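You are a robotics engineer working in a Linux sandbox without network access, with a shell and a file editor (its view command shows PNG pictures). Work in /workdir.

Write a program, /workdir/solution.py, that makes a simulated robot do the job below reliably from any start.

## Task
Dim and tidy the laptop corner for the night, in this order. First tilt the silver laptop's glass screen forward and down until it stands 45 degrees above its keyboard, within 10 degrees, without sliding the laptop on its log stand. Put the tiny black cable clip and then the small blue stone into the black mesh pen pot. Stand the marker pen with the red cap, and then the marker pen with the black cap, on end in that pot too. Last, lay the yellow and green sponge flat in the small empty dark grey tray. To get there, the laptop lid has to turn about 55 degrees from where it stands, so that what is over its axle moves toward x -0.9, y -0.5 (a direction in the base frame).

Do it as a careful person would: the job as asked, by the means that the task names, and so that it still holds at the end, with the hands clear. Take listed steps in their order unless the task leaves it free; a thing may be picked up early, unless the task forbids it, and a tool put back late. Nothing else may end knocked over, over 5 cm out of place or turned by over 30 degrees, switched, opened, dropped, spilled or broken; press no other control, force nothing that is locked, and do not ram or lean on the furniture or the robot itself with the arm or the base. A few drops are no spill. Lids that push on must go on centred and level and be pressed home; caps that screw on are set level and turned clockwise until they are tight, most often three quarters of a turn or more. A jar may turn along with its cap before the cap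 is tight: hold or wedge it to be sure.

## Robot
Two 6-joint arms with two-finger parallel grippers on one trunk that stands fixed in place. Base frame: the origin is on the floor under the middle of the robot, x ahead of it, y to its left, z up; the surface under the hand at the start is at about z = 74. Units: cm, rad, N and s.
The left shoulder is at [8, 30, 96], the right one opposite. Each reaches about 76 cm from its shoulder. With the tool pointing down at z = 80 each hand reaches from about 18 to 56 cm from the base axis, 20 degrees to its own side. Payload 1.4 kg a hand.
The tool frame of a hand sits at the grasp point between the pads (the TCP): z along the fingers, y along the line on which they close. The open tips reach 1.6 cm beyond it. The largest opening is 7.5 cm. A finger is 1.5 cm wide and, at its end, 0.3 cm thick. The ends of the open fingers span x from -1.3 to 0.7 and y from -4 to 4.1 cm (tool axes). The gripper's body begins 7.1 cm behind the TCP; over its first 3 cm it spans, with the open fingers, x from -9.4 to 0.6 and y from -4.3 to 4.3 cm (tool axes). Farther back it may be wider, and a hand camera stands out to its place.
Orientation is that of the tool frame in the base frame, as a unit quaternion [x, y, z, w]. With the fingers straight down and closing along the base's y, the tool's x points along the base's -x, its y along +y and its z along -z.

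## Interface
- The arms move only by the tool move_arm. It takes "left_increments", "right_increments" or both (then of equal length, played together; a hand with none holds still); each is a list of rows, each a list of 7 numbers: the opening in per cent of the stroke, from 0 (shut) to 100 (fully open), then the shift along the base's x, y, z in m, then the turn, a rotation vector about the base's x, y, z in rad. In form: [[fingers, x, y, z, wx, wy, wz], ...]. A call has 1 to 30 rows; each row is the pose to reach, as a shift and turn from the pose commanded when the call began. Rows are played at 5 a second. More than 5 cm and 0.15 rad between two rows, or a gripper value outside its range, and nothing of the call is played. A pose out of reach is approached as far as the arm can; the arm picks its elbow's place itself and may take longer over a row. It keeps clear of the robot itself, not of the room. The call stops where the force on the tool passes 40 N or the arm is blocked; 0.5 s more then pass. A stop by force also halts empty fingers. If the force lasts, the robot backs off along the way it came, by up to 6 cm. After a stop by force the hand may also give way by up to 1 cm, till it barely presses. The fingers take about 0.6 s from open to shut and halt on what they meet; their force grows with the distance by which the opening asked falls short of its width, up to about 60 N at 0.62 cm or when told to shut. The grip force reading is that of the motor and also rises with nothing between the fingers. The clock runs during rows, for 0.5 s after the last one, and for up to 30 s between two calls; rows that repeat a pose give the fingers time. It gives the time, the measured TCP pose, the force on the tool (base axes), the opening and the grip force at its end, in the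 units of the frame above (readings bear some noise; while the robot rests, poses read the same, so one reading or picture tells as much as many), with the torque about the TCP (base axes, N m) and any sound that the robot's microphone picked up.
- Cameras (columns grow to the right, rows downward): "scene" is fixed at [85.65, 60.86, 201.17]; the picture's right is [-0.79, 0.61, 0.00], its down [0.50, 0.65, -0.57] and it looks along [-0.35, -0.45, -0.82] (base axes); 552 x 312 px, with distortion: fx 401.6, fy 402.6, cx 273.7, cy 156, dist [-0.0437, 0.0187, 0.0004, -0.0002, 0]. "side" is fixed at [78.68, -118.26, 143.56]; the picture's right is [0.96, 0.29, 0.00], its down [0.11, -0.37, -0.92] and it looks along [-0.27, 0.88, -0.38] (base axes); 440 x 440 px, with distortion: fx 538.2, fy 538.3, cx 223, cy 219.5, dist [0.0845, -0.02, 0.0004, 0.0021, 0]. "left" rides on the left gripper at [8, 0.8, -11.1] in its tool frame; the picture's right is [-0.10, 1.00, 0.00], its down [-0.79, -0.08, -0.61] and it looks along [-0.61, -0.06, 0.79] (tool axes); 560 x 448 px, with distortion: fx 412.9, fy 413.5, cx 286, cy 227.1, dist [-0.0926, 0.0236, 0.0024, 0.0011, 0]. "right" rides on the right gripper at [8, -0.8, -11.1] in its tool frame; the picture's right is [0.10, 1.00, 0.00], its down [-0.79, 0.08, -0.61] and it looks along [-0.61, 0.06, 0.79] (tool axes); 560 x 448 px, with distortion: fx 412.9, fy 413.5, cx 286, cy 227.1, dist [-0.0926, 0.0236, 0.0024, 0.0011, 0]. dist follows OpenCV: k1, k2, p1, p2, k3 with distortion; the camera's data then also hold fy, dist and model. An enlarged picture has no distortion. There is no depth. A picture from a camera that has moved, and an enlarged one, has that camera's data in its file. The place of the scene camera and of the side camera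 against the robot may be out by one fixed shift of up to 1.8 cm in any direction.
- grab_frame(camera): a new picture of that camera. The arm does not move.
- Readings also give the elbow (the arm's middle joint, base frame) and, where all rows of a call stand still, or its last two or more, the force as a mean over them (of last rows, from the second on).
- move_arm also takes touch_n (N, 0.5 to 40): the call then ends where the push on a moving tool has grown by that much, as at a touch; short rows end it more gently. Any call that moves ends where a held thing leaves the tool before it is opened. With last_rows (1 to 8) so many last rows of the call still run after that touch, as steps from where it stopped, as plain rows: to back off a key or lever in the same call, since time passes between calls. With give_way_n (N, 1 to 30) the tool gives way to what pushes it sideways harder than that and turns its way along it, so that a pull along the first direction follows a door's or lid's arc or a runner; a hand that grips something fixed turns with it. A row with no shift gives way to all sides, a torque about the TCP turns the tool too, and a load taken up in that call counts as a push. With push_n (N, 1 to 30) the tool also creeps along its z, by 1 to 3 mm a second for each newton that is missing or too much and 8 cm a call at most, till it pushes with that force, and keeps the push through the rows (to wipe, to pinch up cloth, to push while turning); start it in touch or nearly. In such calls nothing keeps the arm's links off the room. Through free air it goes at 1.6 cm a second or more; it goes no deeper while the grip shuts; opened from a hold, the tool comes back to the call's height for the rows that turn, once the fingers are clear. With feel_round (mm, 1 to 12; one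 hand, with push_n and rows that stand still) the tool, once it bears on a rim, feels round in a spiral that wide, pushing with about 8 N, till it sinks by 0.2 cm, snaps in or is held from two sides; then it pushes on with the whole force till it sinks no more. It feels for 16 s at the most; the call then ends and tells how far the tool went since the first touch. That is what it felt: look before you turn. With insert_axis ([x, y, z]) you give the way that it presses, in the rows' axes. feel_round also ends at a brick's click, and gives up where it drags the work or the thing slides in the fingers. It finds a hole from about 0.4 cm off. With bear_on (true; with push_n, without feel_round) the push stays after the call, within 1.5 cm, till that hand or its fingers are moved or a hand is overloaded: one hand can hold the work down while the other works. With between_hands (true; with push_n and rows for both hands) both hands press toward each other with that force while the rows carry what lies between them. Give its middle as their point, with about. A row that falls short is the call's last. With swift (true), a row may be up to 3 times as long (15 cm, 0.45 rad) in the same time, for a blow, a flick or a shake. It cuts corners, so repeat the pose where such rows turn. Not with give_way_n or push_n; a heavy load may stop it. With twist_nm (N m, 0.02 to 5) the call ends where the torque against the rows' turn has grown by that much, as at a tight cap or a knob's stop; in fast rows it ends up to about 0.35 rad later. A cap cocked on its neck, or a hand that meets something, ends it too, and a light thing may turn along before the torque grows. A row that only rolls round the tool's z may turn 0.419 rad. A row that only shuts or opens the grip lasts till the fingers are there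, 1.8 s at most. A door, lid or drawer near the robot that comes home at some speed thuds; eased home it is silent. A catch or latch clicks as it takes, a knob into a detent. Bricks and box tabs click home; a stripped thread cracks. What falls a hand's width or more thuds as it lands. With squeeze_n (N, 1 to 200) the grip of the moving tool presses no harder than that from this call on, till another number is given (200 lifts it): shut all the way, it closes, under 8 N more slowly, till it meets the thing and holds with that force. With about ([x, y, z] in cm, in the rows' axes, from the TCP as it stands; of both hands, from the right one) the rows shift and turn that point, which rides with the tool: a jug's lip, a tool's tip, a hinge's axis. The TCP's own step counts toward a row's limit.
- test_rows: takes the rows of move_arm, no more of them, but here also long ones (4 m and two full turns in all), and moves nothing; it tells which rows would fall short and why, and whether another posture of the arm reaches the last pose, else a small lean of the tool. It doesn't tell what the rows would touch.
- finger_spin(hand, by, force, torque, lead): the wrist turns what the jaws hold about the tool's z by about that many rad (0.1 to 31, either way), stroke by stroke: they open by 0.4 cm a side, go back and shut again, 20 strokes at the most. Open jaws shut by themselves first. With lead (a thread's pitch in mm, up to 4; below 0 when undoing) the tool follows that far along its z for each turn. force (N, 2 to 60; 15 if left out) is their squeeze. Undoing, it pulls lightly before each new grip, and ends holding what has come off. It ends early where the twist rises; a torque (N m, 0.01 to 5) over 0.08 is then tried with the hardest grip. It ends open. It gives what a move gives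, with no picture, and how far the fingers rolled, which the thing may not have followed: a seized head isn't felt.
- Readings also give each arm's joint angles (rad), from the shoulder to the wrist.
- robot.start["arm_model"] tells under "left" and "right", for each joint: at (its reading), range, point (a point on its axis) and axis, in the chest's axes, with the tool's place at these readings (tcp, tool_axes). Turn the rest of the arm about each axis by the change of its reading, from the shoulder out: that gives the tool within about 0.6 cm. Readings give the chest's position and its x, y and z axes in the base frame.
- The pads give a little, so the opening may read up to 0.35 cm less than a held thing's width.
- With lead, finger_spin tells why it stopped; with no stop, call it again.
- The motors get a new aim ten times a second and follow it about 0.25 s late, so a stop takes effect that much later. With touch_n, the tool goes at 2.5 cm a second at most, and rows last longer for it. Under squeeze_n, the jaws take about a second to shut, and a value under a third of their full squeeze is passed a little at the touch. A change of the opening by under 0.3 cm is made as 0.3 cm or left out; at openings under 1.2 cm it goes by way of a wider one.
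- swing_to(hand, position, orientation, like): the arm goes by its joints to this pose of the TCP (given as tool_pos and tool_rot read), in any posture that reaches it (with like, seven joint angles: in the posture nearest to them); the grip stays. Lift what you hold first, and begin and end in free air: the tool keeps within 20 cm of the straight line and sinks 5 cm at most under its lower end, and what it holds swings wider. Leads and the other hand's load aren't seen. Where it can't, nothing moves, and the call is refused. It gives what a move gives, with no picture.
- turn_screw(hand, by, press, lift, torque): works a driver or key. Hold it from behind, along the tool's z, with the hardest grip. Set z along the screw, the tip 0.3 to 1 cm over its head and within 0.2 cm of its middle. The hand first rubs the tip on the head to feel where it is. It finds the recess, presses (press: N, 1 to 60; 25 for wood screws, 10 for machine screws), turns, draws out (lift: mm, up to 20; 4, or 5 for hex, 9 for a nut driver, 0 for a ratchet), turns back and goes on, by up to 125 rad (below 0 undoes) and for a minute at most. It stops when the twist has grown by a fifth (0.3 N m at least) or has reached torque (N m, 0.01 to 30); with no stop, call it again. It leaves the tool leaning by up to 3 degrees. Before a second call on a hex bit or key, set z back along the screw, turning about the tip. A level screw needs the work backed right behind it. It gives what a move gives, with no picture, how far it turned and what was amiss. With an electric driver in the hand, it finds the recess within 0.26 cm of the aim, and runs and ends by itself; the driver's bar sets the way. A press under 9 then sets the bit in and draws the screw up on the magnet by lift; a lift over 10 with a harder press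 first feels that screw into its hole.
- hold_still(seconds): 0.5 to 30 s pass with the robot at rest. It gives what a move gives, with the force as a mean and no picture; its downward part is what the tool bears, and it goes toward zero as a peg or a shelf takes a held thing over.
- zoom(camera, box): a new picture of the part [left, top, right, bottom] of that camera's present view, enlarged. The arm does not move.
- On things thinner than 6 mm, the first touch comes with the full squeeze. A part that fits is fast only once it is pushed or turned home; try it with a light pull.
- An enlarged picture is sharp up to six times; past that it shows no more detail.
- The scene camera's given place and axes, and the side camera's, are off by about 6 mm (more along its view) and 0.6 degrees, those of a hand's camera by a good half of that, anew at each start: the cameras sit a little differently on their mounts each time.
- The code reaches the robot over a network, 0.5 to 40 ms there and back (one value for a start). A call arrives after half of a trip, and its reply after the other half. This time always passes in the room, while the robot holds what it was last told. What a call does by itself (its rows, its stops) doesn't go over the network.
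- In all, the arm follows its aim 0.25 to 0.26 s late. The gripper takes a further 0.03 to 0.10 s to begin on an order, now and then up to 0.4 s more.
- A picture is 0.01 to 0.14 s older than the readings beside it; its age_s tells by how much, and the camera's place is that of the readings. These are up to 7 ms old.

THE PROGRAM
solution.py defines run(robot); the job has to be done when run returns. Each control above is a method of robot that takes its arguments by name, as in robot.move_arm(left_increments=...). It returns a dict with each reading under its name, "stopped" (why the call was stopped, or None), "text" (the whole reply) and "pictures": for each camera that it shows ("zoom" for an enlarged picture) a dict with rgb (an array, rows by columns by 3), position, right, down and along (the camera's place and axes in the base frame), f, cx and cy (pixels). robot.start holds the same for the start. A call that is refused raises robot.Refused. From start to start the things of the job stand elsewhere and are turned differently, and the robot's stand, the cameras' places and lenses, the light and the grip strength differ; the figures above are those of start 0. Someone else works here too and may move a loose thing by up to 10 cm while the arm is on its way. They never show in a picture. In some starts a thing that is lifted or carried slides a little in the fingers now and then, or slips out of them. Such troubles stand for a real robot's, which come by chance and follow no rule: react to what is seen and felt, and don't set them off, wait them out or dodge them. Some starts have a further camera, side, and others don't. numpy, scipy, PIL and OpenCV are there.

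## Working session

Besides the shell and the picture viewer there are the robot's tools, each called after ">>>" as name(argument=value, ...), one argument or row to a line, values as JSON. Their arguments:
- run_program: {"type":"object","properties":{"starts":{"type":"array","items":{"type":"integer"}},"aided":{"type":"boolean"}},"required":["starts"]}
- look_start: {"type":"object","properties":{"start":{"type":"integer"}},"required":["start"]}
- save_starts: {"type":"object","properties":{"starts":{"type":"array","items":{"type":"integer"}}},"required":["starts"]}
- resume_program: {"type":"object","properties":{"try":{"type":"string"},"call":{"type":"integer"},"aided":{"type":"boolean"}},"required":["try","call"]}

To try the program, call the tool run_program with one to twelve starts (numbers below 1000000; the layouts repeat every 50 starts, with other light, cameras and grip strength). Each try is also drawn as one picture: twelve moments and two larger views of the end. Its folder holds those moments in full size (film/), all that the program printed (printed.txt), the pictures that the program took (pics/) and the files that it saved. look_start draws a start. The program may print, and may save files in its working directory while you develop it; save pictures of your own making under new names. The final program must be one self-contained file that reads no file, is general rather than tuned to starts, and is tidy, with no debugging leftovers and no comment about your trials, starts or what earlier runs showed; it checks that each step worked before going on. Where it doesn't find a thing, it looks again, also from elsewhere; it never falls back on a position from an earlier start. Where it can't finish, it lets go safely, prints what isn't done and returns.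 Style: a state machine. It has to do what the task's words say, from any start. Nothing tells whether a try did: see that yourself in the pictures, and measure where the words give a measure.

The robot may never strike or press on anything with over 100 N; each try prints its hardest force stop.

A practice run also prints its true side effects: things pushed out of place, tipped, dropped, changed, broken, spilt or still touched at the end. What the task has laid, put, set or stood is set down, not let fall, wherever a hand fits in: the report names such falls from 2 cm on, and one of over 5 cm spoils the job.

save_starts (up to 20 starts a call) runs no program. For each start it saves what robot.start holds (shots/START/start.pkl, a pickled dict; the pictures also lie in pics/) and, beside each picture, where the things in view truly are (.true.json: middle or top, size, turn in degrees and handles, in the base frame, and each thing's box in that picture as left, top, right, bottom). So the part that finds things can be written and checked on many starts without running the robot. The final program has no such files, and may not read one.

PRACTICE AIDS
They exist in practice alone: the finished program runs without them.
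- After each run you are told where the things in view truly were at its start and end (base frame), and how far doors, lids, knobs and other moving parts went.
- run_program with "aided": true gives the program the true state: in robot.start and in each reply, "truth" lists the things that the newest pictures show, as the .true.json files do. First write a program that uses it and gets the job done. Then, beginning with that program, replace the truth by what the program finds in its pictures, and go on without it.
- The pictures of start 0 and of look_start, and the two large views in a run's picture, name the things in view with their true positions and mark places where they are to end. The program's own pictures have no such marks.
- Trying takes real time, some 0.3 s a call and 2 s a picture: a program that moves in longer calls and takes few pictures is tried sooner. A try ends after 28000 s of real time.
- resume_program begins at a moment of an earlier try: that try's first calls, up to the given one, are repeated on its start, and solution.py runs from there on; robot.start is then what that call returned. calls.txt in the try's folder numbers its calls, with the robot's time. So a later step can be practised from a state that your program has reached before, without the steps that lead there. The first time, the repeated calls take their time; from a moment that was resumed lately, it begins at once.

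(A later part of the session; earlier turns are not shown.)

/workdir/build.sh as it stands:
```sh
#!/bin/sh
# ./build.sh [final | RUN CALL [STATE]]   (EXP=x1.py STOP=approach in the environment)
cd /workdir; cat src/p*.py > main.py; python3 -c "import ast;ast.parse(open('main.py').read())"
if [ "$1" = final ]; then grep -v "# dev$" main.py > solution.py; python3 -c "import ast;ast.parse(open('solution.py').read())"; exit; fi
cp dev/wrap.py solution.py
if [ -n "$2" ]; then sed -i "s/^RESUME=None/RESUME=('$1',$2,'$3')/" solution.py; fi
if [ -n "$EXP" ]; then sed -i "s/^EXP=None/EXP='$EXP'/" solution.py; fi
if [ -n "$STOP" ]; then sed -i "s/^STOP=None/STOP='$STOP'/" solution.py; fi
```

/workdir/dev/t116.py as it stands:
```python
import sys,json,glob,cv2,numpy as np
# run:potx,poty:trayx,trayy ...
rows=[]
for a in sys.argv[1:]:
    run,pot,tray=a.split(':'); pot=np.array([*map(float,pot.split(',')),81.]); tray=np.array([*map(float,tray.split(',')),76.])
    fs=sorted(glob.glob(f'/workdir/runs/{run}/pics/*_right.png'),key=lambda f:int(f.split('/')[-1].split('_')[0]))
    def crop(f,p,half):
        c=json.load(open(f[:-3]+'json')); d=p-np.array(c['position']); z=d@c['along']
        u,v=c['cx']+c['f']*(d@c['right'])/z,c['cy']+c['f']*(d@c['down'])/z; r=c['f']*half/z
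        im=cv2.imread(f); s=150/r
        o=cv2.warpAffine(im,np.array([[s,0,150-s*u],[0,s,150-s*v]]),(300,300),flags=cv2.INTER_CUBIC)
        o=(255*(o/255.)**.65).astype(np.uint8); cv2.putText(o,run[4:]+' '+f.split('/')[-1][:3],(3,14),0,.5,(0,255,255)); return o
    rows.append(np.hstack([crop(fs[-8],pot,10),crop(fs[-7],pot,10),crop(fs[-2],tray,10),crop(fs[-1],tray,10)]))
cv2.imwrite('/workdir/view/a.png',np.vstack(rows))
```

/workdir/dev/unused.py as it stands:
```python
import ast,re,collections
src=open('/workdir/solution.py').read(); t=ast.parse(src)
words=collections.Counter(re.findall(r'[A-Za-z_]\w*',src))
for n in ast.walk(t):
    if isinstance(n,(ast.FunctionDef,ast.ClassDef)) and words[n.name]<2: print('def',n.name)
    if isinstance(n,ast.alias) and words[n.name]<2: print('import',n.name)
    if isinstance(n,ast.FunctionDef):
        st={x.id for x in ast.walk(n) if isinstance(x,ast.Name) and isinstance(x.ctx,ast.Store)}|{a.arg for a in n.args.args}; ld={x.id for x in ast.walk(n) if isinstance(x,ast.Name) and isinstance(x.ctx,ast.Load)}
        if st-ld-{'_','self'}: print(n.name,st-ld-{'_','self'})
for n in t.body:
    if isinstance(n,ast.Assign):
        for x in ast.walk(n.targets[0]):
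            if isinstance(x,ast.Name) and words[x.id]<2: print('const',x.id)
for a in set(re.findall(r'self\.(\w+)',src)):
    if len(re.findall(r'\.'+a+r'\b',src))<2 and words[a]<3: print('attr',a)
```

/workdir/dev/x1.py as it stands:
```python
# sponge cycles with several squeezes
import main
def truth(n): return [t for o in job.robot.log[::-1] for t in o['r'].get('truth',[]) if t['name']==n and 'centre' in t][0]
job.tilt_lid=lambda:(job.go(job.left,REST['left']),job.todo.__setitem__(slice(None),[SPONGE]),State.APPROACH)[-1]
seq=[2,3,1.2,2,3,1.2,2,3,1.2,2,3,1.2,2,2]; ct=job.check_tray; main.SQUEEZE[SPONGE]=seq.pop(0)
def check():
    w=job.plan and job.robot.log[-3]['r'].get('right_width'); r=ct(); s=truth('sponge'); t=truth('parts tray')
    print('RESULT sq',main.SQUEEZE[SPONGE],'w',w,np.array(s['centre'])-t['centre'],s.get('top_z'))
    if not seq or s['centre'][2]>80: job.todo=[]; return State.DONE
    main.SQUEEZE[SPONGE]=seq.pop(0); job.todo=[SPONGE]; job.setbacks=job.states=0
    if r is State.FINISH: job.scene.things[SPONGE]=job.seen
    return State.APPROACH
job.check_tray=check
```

```bash
cd /workdir && cat src/p6_job.py
```

```text
# -------------------------------------------------------------------------------------- job

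def stance(x, y, z, heading, tilt):
    return shift(x, y, z) @ pointing(heading, tilt)


def down_to(pose, *heights):
    return [shift(z=height) @ pose for height in (*heights, 0)]


DESK_VIEWS = [stance(*values) for values in (
    (40, -28, 96, 0, 0.4), (40, -24, 100, 1.2, 0.4), (32, -44, 98, 0.8, -0.1), (26, -42, 95, 0.7, 0.3),
    (24, -30, 97, 0.2, 0), (22, -10, 98, 0.3, 0), (30, -22, 100, -0.7, 0.1), (32, -26, 100, -1.1, 0.3))]
FURTHER_DESK_VIEWS = [stance(*values) for values in (
    (46, -42, 96, -0.5, 0.2), (50, -30, 96, 0.3, 0.35), (46, -16, 97, 0.9, 0.35), (32, -8, 96, 1.0, 0.1),
    (26, -20, 94, 0.4, -0.3), (28, -44, 95, -0.8, -0.2))]
LID_VIEWS = {"right": [stance(28, -22, 106, 0.8, 1.1), stance(28, -10, 98, 0.9, 1.2), stance(32, -16, 98, 0.8, 1.2)],
             "left": [stance(32, 32, 98, 0, 1.0), stance(24, 26, 106, 0.4, 0.9), stance(32, 20, 98, 0.4, 1.1)]}
REST = {"right": stance(28, -36, 98, 0, 0.2), "left": stance(24, 48, 98, 0.7, 0.2)}

LID_GOAL, LID_TOLERANCE = 45 * DEG, 6 * DEG
SQUEEZE = {CLIP: 15, STONE: 25, RED_MARKER: 25, BLACK_MARKER: 25, SPONGE: 2}
GRIP_WIDTH = {CLIP: (1.0, 3.0), STONE: (1.8, 3.8), RED_MARKER: (1.2, 2.3), BLACK_MARKER: (1.2, 2.3), SPONGE: (2.0, 7.0)}
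STEPS = {LID: "tilt the laptop's screen to 45 degrees", CLIP: "put the cable clip into the pot",
         STONE: "put the blue stone into the pot", RED_MARKER: "stand the marker with the red cap in the pot",
         BLACK_MARKER: "stand the marker with the black cap in the pot", SPONGE: "lay the sponge in the tray"}
ON_FLOOR, IN_POT = 1.0, 3.2          # a marker held up between these heights has met the stone or the clip
LEVEL = 0.1                          # a sponge that slopes less than this lies flat
MOST_SETBACKS, MOST_STATES, MOST_PROBES = 8, 70, 5       # for each step
MOST_PUSH = 2.2                      # once the markers have pushed the pot so far, no more spots are tried
MOST_TIME = 1090.0


class State(Enum):
    SURVEY = auto()
    FIND_LID = auto()
    TILT_LID = auto()
    CHECK_LID = auto()
    SEARCH = auto()
    APPROACH = auto()
    GRASP = auto()
    AIM = auto()
    PUT_IN = auto()
    OFFER = auto()
    STAND = auto()
    LAY = auto()
    RELEASE = auto()
    NUDGE = auto()
    SET_DOWN = auto()
    CHECK_POT = auto()
    CHECK_TRAY = auto()
    RECOVER = auto()
    FINISH = auto()
    DONE = auto()


class Job:
    """The state machine. Each state is a method of the same name that returns the next state."""

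    def __init__(self, robot):
        self.robot = robot
        self.right, self.left = Arm(robot, "right"), Arm(robot, "left")
        self.scene = Scene([self.right, self.left])
        self.todo = list(STEPS)
        self.plan = None
        self.hold = None
        self.feet = {}                   # the end that each marker in the pot stands on
        self.lost = set()                # the things that have to be searched for
        self.sought = set()              # those that have been, in this step
        self.released = False            # whether the thing was last seen in or over its place ...
        self.gone = False                # ... and has since been looked for all over the desk in vain
        self.watching = None             # while the left hand looks at the pot, its first picture
        self.unpushed = None             # the pot as it stood before the first marker
        self.setbacks = self.states = self.blind_looks = self.short_pulls = 0

    def run(self):
        state = State.SURVEY
        while state is not State.DONE:
            self.states += 1
            try:
                state = getattr(self, state.name.lower())()
            except (Setback, self.robot.Refused) as trouble:
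                print(f"Setback in {state.name}: {trouble}")
                if isinstance(trouble, Cornered) and self.plan:
                    self.scene.failures.append(self.plan.pose)
                self.setbacks += 1
                state = State.DONE if state is State.FINISH else State.RECOVER
            for view in self.scene.views:
                view.maps.clear()
            spent = self.setbacks > MOST_SETBACKS or self.states > MOST_STATES or self.right.time > MOST_TIME
            if spent and state is not State.DONE:
                state = State.FINISH
        for kind in self.todo:
            print(f"Not done: {STEPS[kind]}.")

    # Helpers

    @property
    def kind(self):
        return self.todo[0]

    @property
    def target(self):
        return TRAY if self.kind is SPONGE else POT

    @property
    def load(self):
        return self.hold.parts() if self.hold else ()

    def step_done(self):
        print(f"Done: {STEPS[self.todo.pop(0)]}.")
        self.released = self.gone = False
        self.lost, self.sought = set(), set()
        self.setbacks = self.states = self.blind_looks = 0
        return State.APPROACH if self.todo else State.FINISH

    def lose(self, kind):
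        self.lost.add(kind)
        return Setback(f"the {kind.name} is not where it was")

    def room(self, arm, *ignore):
        return Room(self.scene, arm, self.hold if arm is self.right else None, ignore)

    def go(self, arm, pose, *ignore):
        goal = arm.solve(pose)
        if goal is None:
            raise Setback("a pose is out of reach")
        arm.follow(self.room(arm, *ignore).route(goal, max(arm.width, arm.opening)))

    def look(self, arm):
        picture = self.robot.grab_frame(camera=arm.side)["pictures"][arm.side]
        return View(arm, picture, self.load if arm is self.right else ())

    def tour(self, arm, poses):
        """Pictures from those of the poses that are clear, one after the other."""
        for pose in poses:
            if self.room(arm).gap([pose], arm.width) > 1.5:
                with suppress(Cornered):
                    self.go(arm, pose)
                    yield self.look(arm)

    def sight(self, kind):
        """Takes a picture, brings the scene up to date with it and returns a thing as it lies from the hand."""
        view = self.look(self.right)
        sighting = self.scene.observe(view, kind)
        if sighting:
            view.play[:] = 0
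            view.reset()
            fit(sighting, [view], NEARBY)
        return sighting

    def inspect(self, kind):
        """Two pictures of the pot or the tray from different sides."""
        arm = self.right
        if not self.hold:
            arm.opening = STROKE
        room = self.room(arm, kind if kind is TRAY else None)
        poses = viewpoints(room, self.scene.things[kind], max(arm.width, arm.opening), self.load)
        views = list(islice(self.tour(arm, poses), 2))
        if not views:
            raise Setback(f"the {kind.name} can't be looked at")
        return views

    def inspect_pot(self):
        """Two pictures of the pot, and what they show in it."""
        views, pot = self.inspect(POT), self.scene.things[POT].copy()
        if fit(pot, views, NEARBY) < 0.8 * SURE:
            if POT not in self.sought:
                raise self.lose(POT)
            pot = self.scene.things[POT]
        feet = {marker: foot for marker, foot in self.feet.items() if not self.hold or marker is not self.kind}
        return views, self.scene.look_into(pot, views, feet)

    def watch(self):
        """Takes the pot's place and the held marker's pose from the left hand's camera."""
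        arm, scene, tool = self.left, self.scene, self.right.tool()
        if not self.watching:
            poses = watchpoints(self.room(arm), tool, self.hold)
            if not poses:
                raise Setback("the left hand has no view of the pot")
            arm.opening = STROKE
            self.go(arm, poses[3 * self.blind_looks % len(poses)])
        view = self.look(arm)
        if not self.watching:
            self.watching = view
            scene.align(view)
        view.play = self.watching.play
        view.reset()
        for part in hand_parts(self.right.width):
            view.hide(apply(tool, part))
        pot = scene.things[POT].copy()
        quality = fit_rim(pot, [view], 3.0)
        print("pot", round(quality, 2), pot.state[:3] - scene.things[POT].state[:3], end=" ")  # dev
        hold = find_held(view, tool, self.hold)
        if hold is None or quality < 0.7 * SURE:
            self.blind_looks += 1
            raise Setback("the left camera does not show the marker over the pot")
        self.hold, scene.things[POT] = hold, pot

    def park(self):
        if self.watching:
            self.go(self.left, REST["left"])
            self.watching = None

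    def along(self, way):
        """The poses that take the held marker along a planned way."""
        middle = self.scene.things[POT].state[:3]
        return [standing_pose(self.hold, self.plan.heading, middle + foot, lean) for foot, lean in way]

    def sound(self, way):
        """Takes the held marker down along a way and tells by how much its foot stays above the floor."""
        poses = self.along(way)
        self.right.slide(poses[0])
        self.right.descend(poses[1:], within=0.9)
        short = (self.right.tool() - poses[-1])[2, 3]
        print("short", round(short, 2), "spot", way[-1][0], "score", round(self.plan.score, 1))  # dev
        if ON_FLOOR < short <= IN_POT:
            self.scene.block(way[-1][0][:2])
        return short

    def let_go(self, opening, retreat):
        """Opens the fingers where they are and withdraws them by this vector."""
        self.right.grip(opening)
        self.hold = None
        self.right.slide(shift(*retreat) @ self.right.tool(), pace=1.5)

    def let_go_of_sponge(self):
        """A fingertip that rubs up the sponge's side catches in it, and the hand swerves toward the robot as
        it begins to rise. So it begins before the fingers open, and goes on a little outward."""
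        self.right.slide(shift(z=0.9) @ self.right.tool(), pace=0.5)
        self.let_go(STROKE, 2.8 * UP + 0.25 * toward(self.right.joints[0]))

    # The lid

    def survey(self):
        self.left.opening = 0
        self.left.slide(placed(self.left.tool(), np.array([26, self.left.tool()[1, 3], 95])))
        self.scene.survey(list(self.tour(self.right, DESK_VIEWS)))
        return State.FIND_LID

    def find_lid(self):
        for arm in (self.right, self.left):
            arm.opening = 0
            sightings = (self.scene.find_lid(view) for view in self.tour(arm, LID_VIEWS[arm.side]))
            if not list(islice(filter(None, sightings), 2)):
                raise Setback(f"the {arm.side} camera does not show the laptop's screen")
        return State.TILT_LID

    def tilt_lid(self):
        """Draws the lid forward; after a pull that fell short, with the fingers lower and a little farther."""
        arm, lid, extra = self.left, self.scene.things[LID], min(self.short_pulls, 2)
        lowered = Thing(LID, lid.state - (0, 0, 0.6 * extra, 0, 0))
        poses = plan_tilting(self.room(arm, LID), lowered, LID_GOAL + (1 - 2 * extra) * DEG)
        if poses is None:
            raise Setback("the lid is out of reach")
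        self.go(arm, poses[0])
        arm.slide(poses[0], within=0.7)
        if arm.lower(poses[1], within=0.7) > 1.5:
            raise Setback("the fingers did not get behind the lid")
        try:
            arm.follow([arm.solve(pose) for pose in poses[2:-1]], pace=1.0)
        finally:
            edge = apply(arm.tool(), HOOK) - lid.state[:3]
            self.scene.things[LID] = Thing(LID, np.r_[lid.state[:4], np.arctan2(edge[2], edge @ toward(lid.state[3]))])
        arm.slide(poses[-1])
        self.go(arm, REST["left"])
        return State.CHECK_LID

    def check_lid(self):
        angles = (self.scene.measure_lid(view) for view in self.tour(self.right, LID_VIEWS["right"][::-1]))
        angle = next(filter(None, angles), None)
        if angle is None:
            raise Setback("the laptop's screen does not show")
        print(f"The screen stands at {angle / DEG:.0f} degrees.")
        if angle > LID_GOAL + LID_TOLERANCE:
            self.short_pulls += 1
            raise Setback("the lid is not yet far enough down")
        return self.step_done() if angle > LID_GOAL - 10 * DEG else State.FINISH

    # Taking a thing

    def search(self):
        """Looks over the desk, near the hand first, till it has found what is lost."""
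        arm, scene, views = self.right, self.scene, []
        then = State.AIM if self.hold else State.CHECK_POT if self.released and POT in self.lost else State.APPROACH
        self.lost |= {POT, TRAY, self.kind if then is State.APPROACH else POT} - scene.things.keys()
        self.sought |= self.lost
        if not self.hold:
            arm.opening = STROKE
        hidden = hand_mask(arm, arm.opening, self.load)
        near = np.r_[ring(4, 6, DESK), ring(10, 12, DESK)] + arm.tool()[:3, 3] * [1, 1, 0]
        poses = sorted(DESK_VIEWS, key=lambda pose: -share_in_view(arm, pose, hidden, near))
        for view in self.tour(arm, poses + FURTHER_DESK_VIEWS):
            if scene.observe(view, POT):
                self.lost.discard(POT)
            views.append(view)
            if len(views) % 2 == 0:
                self.lost = scene.renew(self.lost, views)
                if not self.lost:
                    return then
        if self.lost == {self.kind} and self.released and self.target is POT:
            self.gone = True
            return State.CHECK_POT
        self.setbacks += 3
        raise Setback("not to be found: " + ", ".join(kind.name for kind in self.lost))

    def approach(self):
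        arm, kind = self.right, self.kind
        if not {kind, POT, TRAY} <= self.scene.things.keys():
            return State.SEARCH
        thing = self.scene.things[kind].copy()
        plan = self.plan = plan_grasp(self.scene, arm, thing)[0]
        if plan is None and kind is SPONGE and thing.cue:
            return State.NUDGE
        if plan is None:
            self.lost.add(kind)
            raise Setback(f"there is no way to take the {kind.name}")
        arm.opening = plan.opening
        grip = invert(thing.pose) @ plan.pose
        for pose in (*viewpoints(self.room(arm, kind), thing, plan.opening, like=plan.pose)[:1], None):
            self.go(arm, shift(z=HOVER) @ plan.pose if pose is None else pose)
            sighting = self.sight(kind)
            if sighting is None:
                self.scene.failures.append(plan.pose)
                raise self.lose(kind)
            if sighting.distance(thing) > 1.2:
                return State.APPROACH
            sighting.state[2] = thing.state[2]
            if kind is STONE:
                sighting.state[3] = thing.state[3]
            plan.pose = sighting.pose @ grip
        return State.GRASP

    def grasp(self):
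        arm, plan, kind = self.right, self.plan, self.kind
        if arm.descend(down_to(plan.pose, 4.0, 2.2)) > 0.8:
            self.scene.failures.append(plan.pose)
            raise Setback(f"the fingers did not get round the {kind.name}")
        missed = invert(arm.tool()) @ plan.pose
        arm.grip(0, squeeze_n=SQUEEZE[kind])
        narrowest, widest = GRIP_WIDTH[kind]
        if not narrowest < arm.width < widest:
            arm.grip(plan.opening)
            if self.scene.things[kind].cue:
                self.lost.add(kind)
            raise Setback(f"the fingers missed the {kind.name}")
        self.hold = Hold(kind, missed @ plan.hold.pose, plan.hold.foot, arm.width)
        self.released = False
        del self.scene.things[kind]
        arm.slide(shift(z=HOVER) @ plan.pose, pace=1.5)
        return State.AIM

    # Placing it

    def aim(self):
        """Makes sure where the pot or the tray is and, for a marker, where there is room."""
        arm, target = self.right, self.scene.things[self.target]
        plan = plan_placing(self.scene, arm, self.hold)
        if plan is None:
            return State.SET_DOWN
        if self.kind in MARKERS:
            self.inspect_pot()
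            return State.OFFER
        room, like = (self.room(arm, TRAY), plan.pose) if self.kind is SPONGE else (self.room(arm), None)
        for pose in viewpoints(room, target, arm.width, self.load, like)[:3]:
            self.go(arm, pose)
            sighting = self.sight(self.target)
            if sighting:
                self.scene.things[self.target] = resting(self.target, sighting.pose)
                break
        else:
            if self.target not in self.sought:
                raise self.lose(self.target)
        return State.LAY if self.kind is SPONGE else State.PUT_IN

    def put_in(self):
        arm, pot = self.right, self.scene.things[POT].copy()
        plan = plan_placing(self.scene, arm, self.hold)
        if plan is None:
            return State.SET_DOWN
        above = (DESK + POT_HEIGHT + 3 - apply(plan.pose, (0, 0, TIP))[2]) * UP
        self.go(arm, shift(*above) @ plan.pose)
        self.released = True
        self.scene.stir()
        sighting = self.sight(POT)
        if sighting is None and self.setbacks == 0 or sighting and sighting.distance(pot) > 1.5:
            raise Setback("the pot does not show under the hand")
        pose = shift(*((sighting or pot).state - pot.state)[:2]) @ plan.pose
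        short = arm.descend(down_to(pose, above[2] - 1.3, above[2] - 2.6), within=0.5)
        if short >= 1.0 or arm.width < self.hold.width - 0.6:
            self.scene.failures.append(pose)
            raise Setback(f"the {self.kind.name} did not get into the pot")
        self.let_go(plan.opening, above)
        arm.grip(0)
        if arm.width > 0.5:
            self.hold = replace(self.plan.hold, width=arm.width)
            raise Setback(f"the {self.kind.name} stayed in the fingers")
        return State.CHECK_POT

    def offer(self):
        """Holds the marker over the pot, till the left camera shows it there as planned."""
        plan = self.plan = plan_placing(self.scene, self.right, self.hold)
        if plan is None:
            return State.SET_DOWN
        planned = self.along(plan.way_in)[0]
        self.go(self.right, planned)
        self.released, self.feet[self.kind] = True, self.hold.foot
        self.watch()
        way = self.along(plan.way_in + plan.way_up)
        clear = self.room(self.right).gap(way, plan.opening, landing=True) > 0
        return State.STAND if clear and np.linalg.norm(difference(planned, way[0])) < 1.2 else State.OFFER

    def stand(self):
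        """Lowers the marker's foot to the floor. Where it meets the stone or the clip, other spots are tried."""
        arm, scene, plan = self.right, self.scene, self.plan
        above, short = self.along(plan.way_in)[0], self.sound(plan.way_in[1:])
        scene.stir()
        self.unpushed = self.unpushed or scene.things[POT].copy()
        may_probe = len(scene.blocked) <= MOST_PROBES and scene.things[POT].distance(self.unpushed) < MOST_PUSH
        if ON_FLOOR < short <= IN_POT and may_probe:
            aside = plan_aside(scene, self.room(arm), self.hold, plan)
            if aside:
                plan, short = aside, self.sound(aside.way_in)
        if short > IN_POT or short > ON_FLOOR and may_probe:
            arm.slide(above, pace=2.0)
            if short > IN_POT:
                scene.failures.append(plan.pose)
                raise Setback(f"the {self.kind.name} did not get into the pot")
            return State.AIM
        *inward, upright = (shift(z=short * (short > ON_FLOOR)) @ pose for pose in self.along(plan.way_up))
        for pose in inward[bool(scene.standing):]:
            arm.slide(pose, within=0.4, pace=0.8)
        arm.lower(upright, within=0.4)
        ends = apply(arm.tool(), self.hold.ends())
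        print("ends", (ends - scene.things[POT].state[:3]).ravel())  # dev
        retreat, room = (ends[1] - ends[0]) * 0.45, self.room(arm)
        roomy = (width for width in (6.0, 5.0, 4.2) if room.gap(down_to(arm.tool(), 3), width, landing=True) > 0.8)
        scene.standing[self.kind] = np.linspace(*ends, 18) - scene.things[POT].state[:3]
        scene.blocked.clear()
        self.let_go(next(roomy, plan.opening), retreat)
        self.park()
        return State.CHECK_POT

    def lay(self):
        arm = self.right
        plan = plan_placing(self.scene, arm, self.hold)
        if plan is None:
            return State.SET_DOWN
        self.go(arm, shift(z=HOVER) @ plan.pose, TRAY)
        if arm.descend(down_to(plan.pose, 4.4, 3.0, 1.7), within=0.3) > 0.7:
            raise Setback("the sponge did not get into the tray")
        return State.RELEASE

    def release(self):
        """Lets go of the sponge. If it then hangs on a finger, setting it down and gripping it anew frees it."""
        arm, seated = self.right, self.right.tool()
        self.let_go_of_sponge()
        sponge = search_tray([self.look(arm)], self.scene.things[TRAY])
        flat = sponge and sponge.state[2] < DESK + TRAY_FLOOR + 0.7 and abs(sponge.state[4]) < LEVEL
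        if flat or self.setbacks > MOST_SETBACKS - 4:
            arm.slide(shift(z=HOVER) @ seated)
            return State.CHECK_TRAY
        print("The sponge has not stayed in the tray.")
        self.setbacks += 1
        arm.lower(seated)
        arm.grip(0, squeeze_n=SQUEEZE[SPONGE])
        return State.RELEASE

    def nudge(self):
        """Draws the sponge off the tray's rim, where the fingers can't get round it."""
        arm, things = self.right, self.scene.things
        start, end = plan_nudging(self.room(arm, SPONGE, TRAY), things[SPONGE], things[TRAY])
        arm.opening = 0
        self.go(arm, shift(z=HOVER) @ start)
        arm.descend(down_to(start, 3.0, 1.5), within=0.3)
        arm.slide(end, within=0.4, pace=0.5)
        arm.slide(shift(z=HOVER) @ end, pace=1.5)
        return State.CHECK_TRAY

    def set_down(self):
        """Puts the held thing on a bare part of the desk, where it can be taken in a better way."""
        arm, hold = self.right, self.hold
        self.park()
        plans = plan_setting_down(self.room(arm), hold)
        if not plans:
            raise Setback("there is no bare place on the desk")
        rests = [(plan, resting(hold.kind, plan.pose @ hold.pose)) for plan in plans]
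        handy = (rest for rest in rests if plan_grasp(self.scene, arm, rest[1])[1])
        plan, thing = next(handy, rests[0])
        self.go(arm, shift(z=HOVER) @ plan.pose)
        arm.descend(down_to(plan.pose, 3.5, 1.5), within=0.3)
        if hold.kind is SPONGE:
            self.let_go_of_sponge()
        else:
            self.let_go(plan.opening, HOVER * UP)
        self.scene.things[hold.kind] = thing
        return State.APPROACH

    # Checks

    def check_pot(self):
        kind, (views, shown) = self.kind, self.inspect_pot()
        for view in views:
            view.hide(apply(self.scene.things[POT].pose, POT.points))
        if not (kind in shown and kind in MARKERS) and self.scene.find(kind, views, self.scene.things[POT]):
            raise Setback(f"the {kind.name} lies beside the pot")
        return self.step_done() if kind in shown or self.gone else State.SEARCH

    def check_tray(self):
        views, tray = self.inspect(TRAY), self.scene.things[TRAY].copy()
        sponge = search_tray(views, tray)
        if sponge is None:
            raise Setback("the sponge does not show in the tray")
        bulk = apply(sponge.pose, LAID_SPONGES[-1].points)
        for view in views:
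            view.hide(bulk)
        refine(tray, views, (12, 7, 4), NEARBY)
        corners = np.abs(apply(invert(tray.pose), bulk)[:, :2])
        print("sponge", corners.max(axis=0), tray.state - self.scene.things[TRAY].state)  # dev
        if abs(sponge.state[4]) < LEVEL and np.all(corners < np.array(TRAY_INSIDE) / 2 + 0.5):
            return self.step_done()
        self.scene.things[SPONGE] = Thing(SPONGE, (*sponge.state[:3], sponge.state[3] - np.pi / 2, 0), "not sponge")
        self.scene.things[TRAY] = resting(TRAY, tray.pose)
        self.setbacks += 1
        return State.APPROACH

    # Setbacks and the end

    def recover(self):
        """Lifts the hands clear and takes stock."""
        for arm in (self.left, self.right):
            room = self.room(arm)
            if room.clearance(arm.joints, arm.width) < AMPLE:
                arm.slide(arm.tool(room.raised(arm.joints, HOVER, arm.width)), pace=2.0)
        self.park()
        if self.kind is LID:
            if LID not in self.scene.things or self.scene.things[LID].state[4] > 80 * DEG:
                return State.FIND_LID
            self.go(self.left, REST["left"])
            return State.TILT_LID if self.scene.things[LID].state[4] > LID_GOAL + LID_TOLERANCE else State.CHECK_LID
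        if self.hold:
            self.right.grip(0, squeeze_n=SQUEEZE[self.kind])
            if self.right.width < GRIP_WIDTH[self.kind][0]:
                self.hold = None
        if self.lost or not (self.hold or self.kind in self.scene.things):
            return State.SEARCH
        return State.AIM if self.hold else State.APPROACH

    def finish(self):
        if self.hold:
            self.set_down()
        for arm in (self.right, self.left):
            self.go(arm, REST[arm.side])
        return State.DONE


def run(robot):
    cv2.setNumThreads(1)
    Job(robot).run()
```

```bash
cd /workdir && rm -rf dev/src_v9 && cp -r src dev/src_v9 && ./build.sh final && cp solution.py dev/solution_final2.py && awk 'length>120' solution.py; python3 dev/unused.py; grep -n "open(\|pickle\|truth\|# dev\|import " solution.py; wc solution.py; diff dev/solution_final1.py solution.py; ls runs | sed 's/.*start//' | sort -n | uniq | tr '\n' ' '
```

```text
import numpy
def tilt_lid
def check_lid
def approach
def grasp
def put_in
def offer
def release
def check_pot
def check_tray
def recover
def finish
attr find_fallen
attr lies_free
attr watch
attr find_desk_colour
attr set_down
13:from contextlib import suppress
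14:from dataclasses import dataclass, replace
15:from enum import Enum, auto
16:from functools import lru_cache
17:from itertools import chain, islice, product
19:import cv2
20:import numpy as np
21:from scipy import fft
22:from scipy.optimize import least_squares
23:from scipy.spatial.transform import Rotation
  2309  14600 118747 solution.py
1686a1687,1696
> def plan_nudging(room, sponge, tray):
>     """The two poses between which the shut fingers, pressed a little into the sponge's top, draw it into the tray."""
>     tips = np.array([sponge.state[:3], tray.state[:3] + TRAY_FLOOR * UP]) + (SPONGE.size[2] - 0.4) * UP
>     for tilt, turned in product((0.15, 0.3, 0.45, 0.6), (0, -0.4, 0.4)):
>         poses = [placed(pointing(room.bearing(tray.state) + turned, tilt), tip, (0, 0, TIP)) for tip in tips]
>         if room.gap(poses + [shift(z=HOVER) @ pose for pose in poses], 0) > 1:
>             return poses
>     raise Cornered("the sponge can't be reached")
> 
> 
1771a1782
> LEVEL = 0.1                          # a sponge that slopes less than this lies flat
1790a1802
>     NUDGE = auto()
2052a2065,2066
>         if plan is None and kind is SPONGE and thing.cue:
>             return State.NUDGE
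2196c2210,2211
<         if sponge and sponge.state[2] < DESK + TRAY_FLOOR + 0.7 or self.setbacks > MOST_SETBACKS - 4:
---
>         flat = sponge and sponge.state[2] < DESK + TRAY_FLOOR + 0.7 and abs(sponge.state[4]) < LEVEL
>         if flat or self.setbacks > MOST_SETBACKS - 4:
2204a2220,2230
>     def nudge(self):
>         """Draws the sponge off the tray's rim, where the fingers can't get round it."""
>         arm, things = self.right, self.scene.things
>         start, end = plan_nudging(self.room(arm, SPONGE, TRAY), things[SPONGE], things[TRAY])
>         arm.opening = 0
>         self.go(arm, shift(z=HOVER) @ start)
>         arm.descend(down_to(start, 3.0, 1.5), within=0.3)
>         arm.slide(end, within=0.4, pace=0.5)
>         arm.slide(shift(z=HOVER) @ end, pace=1.5)
>         return State.CHECK_TRAY
> 
2244c2270
<         if abs(sponge.state[4]) < 0.1 and np.all(corners < np.array(TRAY_INSIDE) / 2 + 0.5):
---
>         if abs(sponge.state[4]) < LEVEL and np.all(corners < np.array(TRAY_INSIDE) / 2 + 0.5):
2246a2273
>         self.scene.things[TRAY] = resting(TRAY, tray.pose)
0 1 2 3 4 5 6 7 8 9 10 11 12 13 14 15 16 17 18 19 20 21 22 23 24 25 26 27 28 29 30 31 32 33 34 35 36 37 38 39 40 41 42 43 44 45 46 47 48 49 50 52 53 55 57 59 60 62 65 66 68 69 72 73 77 80 82 83 88 101 104 105 112 119 120 128 135 150 158 163 170 183 202 203 206 209 211 214 215 216 217 221 224 225 226 229 231 234 265 266 267 271 274 275 286 287 289 300 301 304 305 307 308 310 312 313 327 328 331 333 354 402 403 406 411 415 417 421 423 429 434 446 449 
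```

>>> run_program(
  starts=[516,518,519,524,525],
)

```text
start 516: the program ran to its end; ended at 488 s after 194 calls; force stops 0; side effects: none; picture: runs/068_start516/film.png
truly, at the start (base frame, cm): laptop lid middle [59.0, 27.9, 95.8], turned to 100.1 degrees (shut 0.0, open 125.0); cable clip middle [39.6, -15.0, 75.1], turned 16.0 degrees; pen pot middle [55.8, -9.2, 78.9], turned -105.0 degrees; blue stone middle [40.2, -4.2, 75.2], turned 52.0 degrees; marker pen middle [35.0, -33.0, 74.9], turned -168.0 degrees; pen pot top [55.8, -9.2, 74.4], turned -105.0 degrees; marker pen middle [48.9, -22.6, 74.9], turned 91.0 degrees; sponge middle [29.9, -8.8, 75.6]; parts tray top [56.0, -22.0, 74.3], turned -90.0 degrees; laptop function key middle [40.8, 30.1, 84.2], slid to -0.0 (shut 0.0, open 0.2); laptop control key middle [39.7, 32.0, 84.2], slid to -0.0 (shut 0.0, open 0.2); laptop alt key middle [41.9, 28.2, 84.2], slid to -0.0 (shut 0.0, open 0.2); laptop shift key middle [42.1, 32.1, 84.2], slid to -0.0 (shut 0.0, open 0.2); laptop z key middle [43.8, 29.3, 84.2], slid to -0.0 (shut 0.0, open 0.2); laptop a key middle [44.6, 32.3, 84.2], slid to -0.0 (shut 0.0, open 0.2); laptop x key middle [44.9, 27.4, 84.2], slid to -0.0 (shut 0.0, open 0.2)
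truly, at the end (base frame, cm): laptop lid middle [50.3, 22.9, 92.6], turned to 44.2 degrees (shut 0.0, open 125.0); cable clip middle [54.2, -10.4, 75.2], turned -46.0 degrees; pen pot middle [56.3, -9.1, 78.9], turned -105.0 degrees; blue stone middle [58.2, -9.1, 75.8], turned 168.0 degrees; marker pen middle [54.6, -7.4, 81.1], turned -39.0 degrees; pen pot top [56.3, -9.1, 74.4], turned -105.0 degrees; marker pen middle [56.8, -11.1, 81.1], turned 41.0 degrees; sponge middle [55.6, -22.0, 76.0]; parts tray top [56.0, -22.0, 74.3], turned -90.0 degrees; laptop shift key middle [42.1, 32.1, 84.2], slid to -0.0 (shut 0.0, open 0.2); computer mouse middle [41.5, -53.1, 76.1], turned -92.0 degrees; laptop s key middle [45.6, 30.4, 84.2], slid to -0.0 (shut 0.0, open 0.2); computer mouse scroll wheel middle [44.2, -52.9, 76.7], turned to -0.0 degrees (shut 0.0, open 360.0); laptop e key middle [48.6, 29.5, 84.2], slid to -0.0 (shut 0.0, open 0.2); charging pad middle [51.2, -45.0, 74.5], turned -90.0 degrees; laptop c key middle [46.0, 25.5, 84.2], slid to -0.0 (shut 0.0, open 0.2)
truly, parts that move: laptop lid turns from 0 (shut) to 125 (open) degrees: 100.1 at the start, 44.2 to 100.1 on the way, 44.2 at the end; laptop function key slides from 0 (shut) to 2 (open) mm: -0 at the start, -0 to -0 on the way, -0 at the end; laptop control key slides from 0 (shut) to 2 (open) mm: -0 at the start, -0 to -0 on the way, -0 at the end; laptop alt key slides from 0 (shut) to 2 (open) mm: -0 at the start, -0 to -0 on the way, -0 at the end; laptop shift key slides from 0 (shut) to 2 (open) mm: -0 at the start, -0 to -0 on the way, -0 at the end; laptop z key slides from 0 (shut) to 2 (open) mm: -0 at the start, -0 to -0 on the way, -0 at the end; laptop a key slides from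 0 (shut) to 2 (open) mm: -0 at the start, -0 to -0 on the way, -0 at the end; laptop x key slides from 0 (shut) to 2 (open) mm: -0 at the start, -0 to -0 on the way, -0 at the end
The screen stands at 45 degrees.
Done: tilt the laptop's screen to 45 degrees.
Done: put the cable clip into the pot.
Done: put the blue stone into the pot.
Done: stand the marker with the red cap in the pot.
Done: stand the marker with the black cap in the pot.
Done: lay the sponge in the tray.

start 518: the program ran to its end; ended at 478 s after 196 calls; force stops 0; side effects: none; picture: runs/068_start518/film.png
truly, at the start (base frame, cm): laptop lid middle [59.0, 27.9, 95.8], turned to 100.1 degrees (shut 0.0, open 125.0); cable clip middle [43.0, -28.1, 75.1], turned -4.0 degrees; pen pot middle [57.0, -7.0, 78.9], turned -90.0 degrees; blue stone middle [30.4, -3.4, 75.2], turned 129.0 degrees; marker pen middle [32.0, -28.9, 74.9], turned -13.0 degrees; pen pot top [57.0, -7.0, 74.4], turned -90.0 degrees; marker pen middle [43.6, -17.5, 74.9], turned 61.0 degrees; sponge middle [32.5, -15.9, 75.6]; parts tray top [56.5, -19.9, 74.3], turned -94.0 degrees; laptop function key middle [40.8, 30.1, 84.2], slid to -0.0 (shut 0.0, open 0.2); laptop control key middle [39.7, 32.0, 84.2], slid to -0.0 (shut 0.0, open 0.2); laptop shift key middle [42.1, 32.1, 84.2], slid to -0.0 (shut 0.0, open 0.2); laptop alt key middle [41.9, 28.2, 84.2], slid to -0.0 (shut 0.0, open 0.2); laptop z key middle [43.8, 29.3, 84.2], slid to -0.0 (shut 0.0, open 0.2); laptop a key middle [44.6, 32.3, 84.2], slid to -0.0 (shut 0.0, open 0.2); laptop caps key middle [43.5, 34.2, 84.2], slid to -0.0 (shut 0.0, open 0.2)
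truly, at the end (base frame, cm): laptop lid middle [50.4, 23.0, 92.7], turned to 44.9 degrees (shut 0.0, open 125.0); cable clip middle [54.8, -7.9, 75.2], turned -38.0 degrees; pen pot middle [57.4, -7.8, 78.9], turned -90.0 degrees; blue stone middle [58.6, -8.6, 75.8], turned -41.0 degrees; marker pen middle [56.5, -5.4, 81.7], turned -29.0 degrees; pen pot top [57.4, -7.8, 74.4], turned -90.0 degrees; marker pen middle [56.5, -10.0, 81.1], turned 43.0 degrees; sponge middle [55.9, -19.7, 76.0]; parts tray top [56.5, -19.9, 74.3], turned -94.0 degrees; computer mouse middle [41.5, -53.1, 76.1], turned -92.0 degrees; computer mouse scroll wheel middle [44.2, -52.9, 76.7], turned to -0.0 degrees (shut 0.0, open 360.0); charging pad middle [51.2, -45.0, 74.5], turned -90.0 degrees; laptop e key middle [48.6, 29.5, 84.2], slid to -0.0 (shut 0.0, open 0.2); laptop three key middle [50.5, 30.6, 84.2], slid to -0.0 (shut 0.0, open 0.2); laptop g key middle [48.9, 24.7, 84.2], slid to -0.0 (shut 0.0, open 0.2); laptop t key middle [50.8, 25.7, 84.2], slid to -0.0 (shut 0.0, open 0.2)
truly, parts that move: laptop lid turns from 0 (shut) to 125 (open) degrees: 100.1 at the start, 44.9 to 100.1 on the way, 44.9 at the end; laptop function key slides from 0 (shut) to 2 (open) mm: -0 at the start, -0 to -0 on the way, -0 at the end; laptop control key slides from 0 (shut) to 2 (open) mm: -0 at the start, -0 to -0 on the way, -0 at the end; laptop shift key slides from 0 (shut) to 2 (open) mm: -0 at the start, -0 to -0 on the way, -0 at the end; laptop alt key slides from 0 (shut) to 2 (open) mm: -0 at the start, -0 to -0 on the way, -0 at the end; laptop z key slides from 0 (shut) to 2 (open) mm: -0 at the start, -0 to -0 on the way, -0 at the end; laptop a key slides from 0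 (shut) to 2 (open) mm: -0 at the start, -0 to -0 on the way, -0 at the end; laptop caps key slides from 0 (shut) to 2 (open) mm: -0 at the start, -0 to -0 on the way, -0 at the end
The screen stands at 46 degrees.
Done: tilt the laptop's screen to 45 degrees.
Done: put the cable clip into the pot.
Done: put the blue stone into the pot.
Setback in GRASP: stopped in row 8 (right hand): the held thing left the tool; the commanded pose is now the measured one
Setback in APPROACH: the marker with the red cap is not where it was
Done: stand the marker with the red cap in the pot.
Done: stand the marker with the black cap in the pot.
Done: lay the sponge in the tray.

start 519: the program ran to its end; ended at 429 s after 179 calls; force stops 0; side effects: none; picture: runs/068_start519/film.png
truly, at the start (base frame, cm): laptop lid middle [64.0, 33.0, 95.8], turned to 100.1 degrees (shut 0.0, open 125.0); cable clip middle [45.1, -5.5, 75.1], turned -150.0 degrees; pen pot middle [62.0, -2.0, 78.9], turned -90.0 degrees; blue stone middle [44.9, -0.1, 75.2], turned -142.0 degrees; marker pen middle [42.4, -19.6, 74.9], turned -40.0 degrees; pen pot top [62.0, -2.0, 74.4], turned -90.0 degrees; marker pen middle [51.0, -5.0, 74.9], turned -90.0 degrees; sponge middle [34.7, -1.6, 75.6]; parts tray top [62.1, -19.4, 74.3], turned 90.0 degrees; computer mouse middle [46.5, -48.1, 76.1], turned -92.0 degrees; computer mouse scroll wheel middle [49.2, -47.9, 76.7], turned to -0.0 degrees (shut 0.0, open 360.0); laptop shift key middle [47.1, 37.1, 84.2], slid to -0.0 (shut 0.0, open 0.2); charging pad middle [56.2, -40.0, 74.5], turned -90.0 degrees; laptop function key middle [45.8, 35.1, 84.2], slid to -0.0 (shut 0.0, open 0.2); laptop alt key middle [46.9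, 33.2, 84.2], slid to -0.0 (shut 0.0, open 0.2); parts tray middle [62.1, -19.4, 74.8], turned 90.0 degrees
truly, at the end (base frame, cm): laptop lid middle [55.5, 28.1, 92.9], turned to 46.3 degrees (shut 0.0, open 125.0); cable clip middle [62.6, -4.4, 75.5], turned -117.0 degrees; pen pot middle [61.8, -2.3, 78.9], turned -90.0 degrees; blue stone middle [60.0, -1.4, 75.6], turned -144.0 degrees; marker pen middle [64.1, -2.6, 81.1], turned -27.0 degrees; pen pot top [61.8, -2.3, 74.4], turned -90.0 degrees; marker pen middle [60.0, -4.3, 81.1], turned 28.0 degrees; sponge middle [62.1, -19.4, 76.0]; parts tray top [62.1, -19.4, 74.3], turned 90.0 degrees; laptop shift key middle [47.1, 37.1, 84.2], slid to -0.0 (shut 0.0, open 0.2); computer mouse middle [46.5, -48.1, 76.1], turned -92.0 degrees; laptop space key middle [50.7, 26.6, 84.2], slid to -0.0 (shut 0.0, open 0.2); charging pad middle [56.2, -40.0, 74.5], turned -90.0 degrees; laptop middle [52.9, 24.5, 83.5], turned -60.0 degrees; log laptop stand middle [52.1, 24.9, 78.4], turned -60.0 degrees; laptop u key middle [58.0, 26.9, 84.2], slid to -0.0 (shut 0.0, open 0.2)
truly, parts that move: laptop lid turns from 0 (shut) to 125 (open) degrees: 100.1 at the start, 46.3 to 100.1 on the way, 46.3 at the end; computer mouse scroll wheel turns from 0 (shut) to 360 (open) degrees: -0 at the start, -0 to -0 on the way, -0 at the end; laptop shift key slides from 0 (shut) to 2 (open) mm: -0 at the start, -0 to -0 on the way, -0 at the end; laptop function key slides from 0 (shut) to 2 (open) mm: -0 at the start, -0 to -0 on the way, -0 at the end; laptop alt key slides from 0 (shut) to 2 (open) mm: -0 at the start, -0 to -0 on the way, -0 at the end; laptop x key slides from 0 (shut) to 2 (open) mm: -0 at the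 start, -0 to -0 on the way, -0 at the end; laptop control key slides from 0 (shut) to 2 (open) mm: -0 at the start, -0 to -0 on the way, -0 at the end; laptop caps key slides from 0 (shut) to 2 (open) mm: -0 at the start, -0 to -0 on the way, -0 at the end
The screen stands at 47 degrees.
Done: tilt the laptop's screen to 45 degrees.
Done: put the cable clip into the pot.
Done: put the blue stone into the pot.
Done: stand the marker with the red cap in the pot.
Done: stand the marker with the black cap in the pot.
Done: lay the sponge in the tray.

start 524: the program ran to its end; ended at 448 s after 180 calls; force stops 0; side effects: none; picture: runs/068_start524/film.png
truly, at the start (base frame, cm): laptop lid middle [59.0, 27.9, 95.8], turned to 100.1 degrees (shut 0.0, open 125.0); cable clip middle [28.6, -32.6, 75.1], turned 16.0 degrees; pen pot middle [57.0, -7.0, 78.9], turned -90.0 degrees; blue stone middle [40.0, -10.1, 75.2], turned 64.0 degrees; marker pen middle [45.2, -26.3, 74.9], turned -67.0 degrees; pen pot top [57.0, -7.0, 74.4], turned -90.0 degrees; marker pen middle [46.0, -10.0, 74.9], turned -90.0 degrees; sponge middle [33.8, -19.7, 75.6]; parts tray top [56.0, -22.0, 74.3], turned -90.0 degrees; laptop function key middle [40.8, 30.1, 84.2], slid to -0.0 (shut 0.0, open 0.2); laptop control key middle [39.7, 32.0, 84.2], slid to -0.0 (shut 0.0, open 0.2); laptop alt key middle [41.9, 28.2, 84.2], slid to -0.0 (shut 0.0, open 0.2); laptop shift key middle [42.1, 32.1, 84.2], slid to -0.0 (shut 0.0, open 0.2); laptop z key middle [43.8, 29.3, 84.2], slid to -0.0 (shut 0.0, open 0.2); laptop a key middle [44.6, 32.3, 84.2], slid to -0.0 (shut 0.0, open 0.2); laptop x key middle [44.9, 27.4, 84.2], slid to -0.0 (shut 0.0,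 open 0.2)
truly, at the end (base frame, cm): laptop lid middle [50.7, 23.2, 93.1], turned to 47.9 degrees (shut 0.0, open 125.0); cable clip middle [55.8, -6.9, 75.5], turned -75.0 degrees; pen pot middle [58.2, -6.1, 78.9], turned -89.0 degrees; blue stone middle [59.2, -7.4, 75.6], turned 87.0 degrees; marker pen middle [57.1, -4.2, 81.2], turned 114.0 degrees; pen pot top [58.2, -6.1, 74.4], turned -89.0 degrees; marker pen middle [59.9, -5.1, 81.1], turned 69.0 degrees; sponge middle [55.7, -21.9, 76.0]; parts tray top [56.0, -22.0, 74.3], turned -90.0 degrees; laptop shift key middle [42.1, 32.1, 84.2], slid to -0.0 (shut 0.0, open 0.2); computer mouse middle [41.5, -53.1, 76.1], turned -92.0 degrees; computer mouse scroll wheel middle [44.2, -52.9, 76.7], turned to -0.0 degrees (shut 0.0, open 360.0); laptop d key middle [46.7, 28.5, 84.2], slid to -0.0 (shut 0.0, open 0.2); charging pad middle [51.2, -45.0, 74.5], turned -90.0 degrees; laptop c key middle [46.0, 25.5, 84.2], slid to -0.0 (shut 0.0, open 0.2); laptop r key middle [49.7, 27.6, 84.2], slid to -0.0 (shut 0.0, open 0.2)
truly, parts that move: laptop lid turns from 0 (shut) to 125 (open) degrees: 100.1 at the start, 47.9 to 100.1 on the way, 47.9 at the end; laptop function key slides from 0 (shut) to 2 (open) mm: -0 at the start, -0 to -0 on the way, -0 at the end; laptop control key slides from 0 (shut) to 2 (open) mm: -0 at the start, -0 to -0 on the way, -0 at the end; laptop alt key slides from 0 (shut) to 2 (open) mm: -0 at the start, -0 to -0 on the way, -0 at the end; laptop shift key slides from 0 (shut) to 2 (open) mm: -0 at the start, -0 to -0 on the way, -0 at the end; laptop z key slides from 0 (shut) to 2 (open) mm: -0 at the start, -0 to -0 on the way, -0 at the end; laptop a key slides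 from 0 (shut) to 2 (open) mm: -0 at the start, -0 to -0 on the way, -0 at the end; laptop x key slides from 0 (shut) to 2 (open) mm: -0 at the start, -0 to -0 on the way, -0 at the end
The screen stands at 48 degrees.
Done: tilt the laptop's screen to 45 degrees.
Done: put the cable clip into the pot.
Done: put the blue stone into the pot.
Done: stand the marker with the red cap in the pot.
Done: stand the marker with the black cap in the pot.
Done: lay the sponge in the tray.

start 525: the program ran to its end; ended at 443 s after 175 calls; force stops 0; side effects: none; picture: runs/068_start525/film.png
truly, at the start (base frame, cm): laptop lid middle [54.0, 27.9, 95.8], turned to 100.1 degrees (shut 0.0, open 125.0); cable clip middle [35.5, -10.7, 75.1], turned 56.0 degrees; pen pot middle [52.0, -7.0, 78.9], turned -90.0 degrees; blue stone middle [22.9, -3.9, 75.2], turned -6.0 degrees; marker pen middle [33.6, -36.4, 74.9], turned 30.0 degrees; pen pot top [52.0, -7.0, 74.4], turned -90.0 degrees; marker pen middle [41.8, -11.2, 74.9], turned -94.0 degrees; sponge middle [28.4, -21.4, 75.6]; parts tray top [50.1, -21.3, 74.3], turned -97.0 degrees; laptop control key middle [34.7, 32.0, 84.2], slid to -0.0 (shut 0.0, open 0.2); laptop function key middle [35.8, 30.1, 84.2], slid to -0.0 (shut 0.0, open 0.2); laptop alt key middle [36.9, 28.2, 84.2], slid to -0.0 (shut 0.0, open 0.2); laptop shift key middle [37.1, 32.1, 84.2], slid to -0.0 (shut 0.0, open 0.2); laptop z key middle [38.8, 29.3, 84.2], slid to -0.0 (shut 0.0, open 0.2); laptop caps key middle [38.5, 34.2, 84.2], slid to -0.0 (shut 0.0, open 0.2); laptop a key middle [39.6, 32.3, 84.2], slid to -0.0 (shut 0.0, open 0.2)
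truly, at the end (base frame, cm): laptop lid middle [45.4, 23.0, 92.7], turned to 45.3 degrees (shut 0.0, open 125.0); cable clip middle [53.6, -5.6, 75.5], turned -7.0 degrees; pen pot middle [51.6, -6.9, 78.9], turned -90.0 degrees; blue stone middle [52.8, -7.8, 75.6], turned 3.0 degrees; marker pen middle [49.7, -5.8, 81.2], turned 133.0 degrees; pen pot top [51.6, -6.9, 74.4], turned -90.0 degrees; marker pen middle [50.3, -8.5, 81.1], turned 72.0 degrees; sponge middle [49.7, -21.4, 76.0]; parts tray top [50.1, -21.3, 74.3], turned -97.0 degrees; laptop shift key middle [37.1, 32.1, 84.2], slid to -0.0 (shut 0.0, open 0.2); computer mouse middle [36.5, -53.1, 76.1], turned -92.0 degrees; computer mouse scroll wheel middle [39.2, -52.9, 76.7], turned to -0.0 degrees (shut 0.0, open 360.0); charging pad middle [46.2, -45.0, 74.5], turned -90.0 degrees; laptop space key middle [40.7, 21.6, 84.2], slid to -0.0 (shut 0.0, open 0.2); laptop middle [42.9, 19.5, 83.5], turned -60.0 degrees; parts tray middle [50.1, -21.3, 74.8], turned -97.0 degrees
truly, parts that move: laptop lid turns from 0 (shut) to 125 (open) degrees: 100.1 at the start, 45.3 to 100.1 on the way, 45.3 at the end; laptop control key slides from 0 (shut) to 2 (open) mm: -0 at the start, -0 to -0 on the way, -0 at the end; laptop function key slides from 0 (shut) to 2 (open) mm: -0 at the start, -0 to -0 on the way, -0 at the end; laptop alt key slides from 0 (shut) to 2 (open) mm: -0 at the start, -0 to -0 on the way, -0 at the end; laptop shift key slides from 0 (shut) to 2 (open) mm: -0 at the start, -0 to -0 on the way, -0 at the end; laptop z key slides from 0 (shut) to 2 (open) mm: -0 at the start, -0 to -0 on the way, -0 at the end; laptop caps key slides from 0 (shut) to 2 (open) mm: -0 at the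 start, -0 to -0 on the way, -0 at the end; laptop a key slides from 0 (shut) to 2 (open) mm: -0 at the start, -0 to -0 on the way, -0 at the end
The screen stands at 45 degrees.
Done: tilt the laptop's screen to 45 degrees.
Done: put the cable clip into the pot.
Done: put the blue stone into the pot.
Done: stand the marker with the red cap in the pot.
Done: stand the marker with the black cap in the pot.
Done: lay the sponge in the tray.
```

```bash
cd /workdir/dev && python3 t116.py 068_start516:56.3,-9.1:56,-22 068_start518:57.4,-7.8:56.5,-19.9 068_start519:61.8,-2.3:62.1,-19.4 068_start524:58.2,-6.1:56,-22 068_start525:51.6,-6.9:50.1,-21.3
```

```text
(no output)
```

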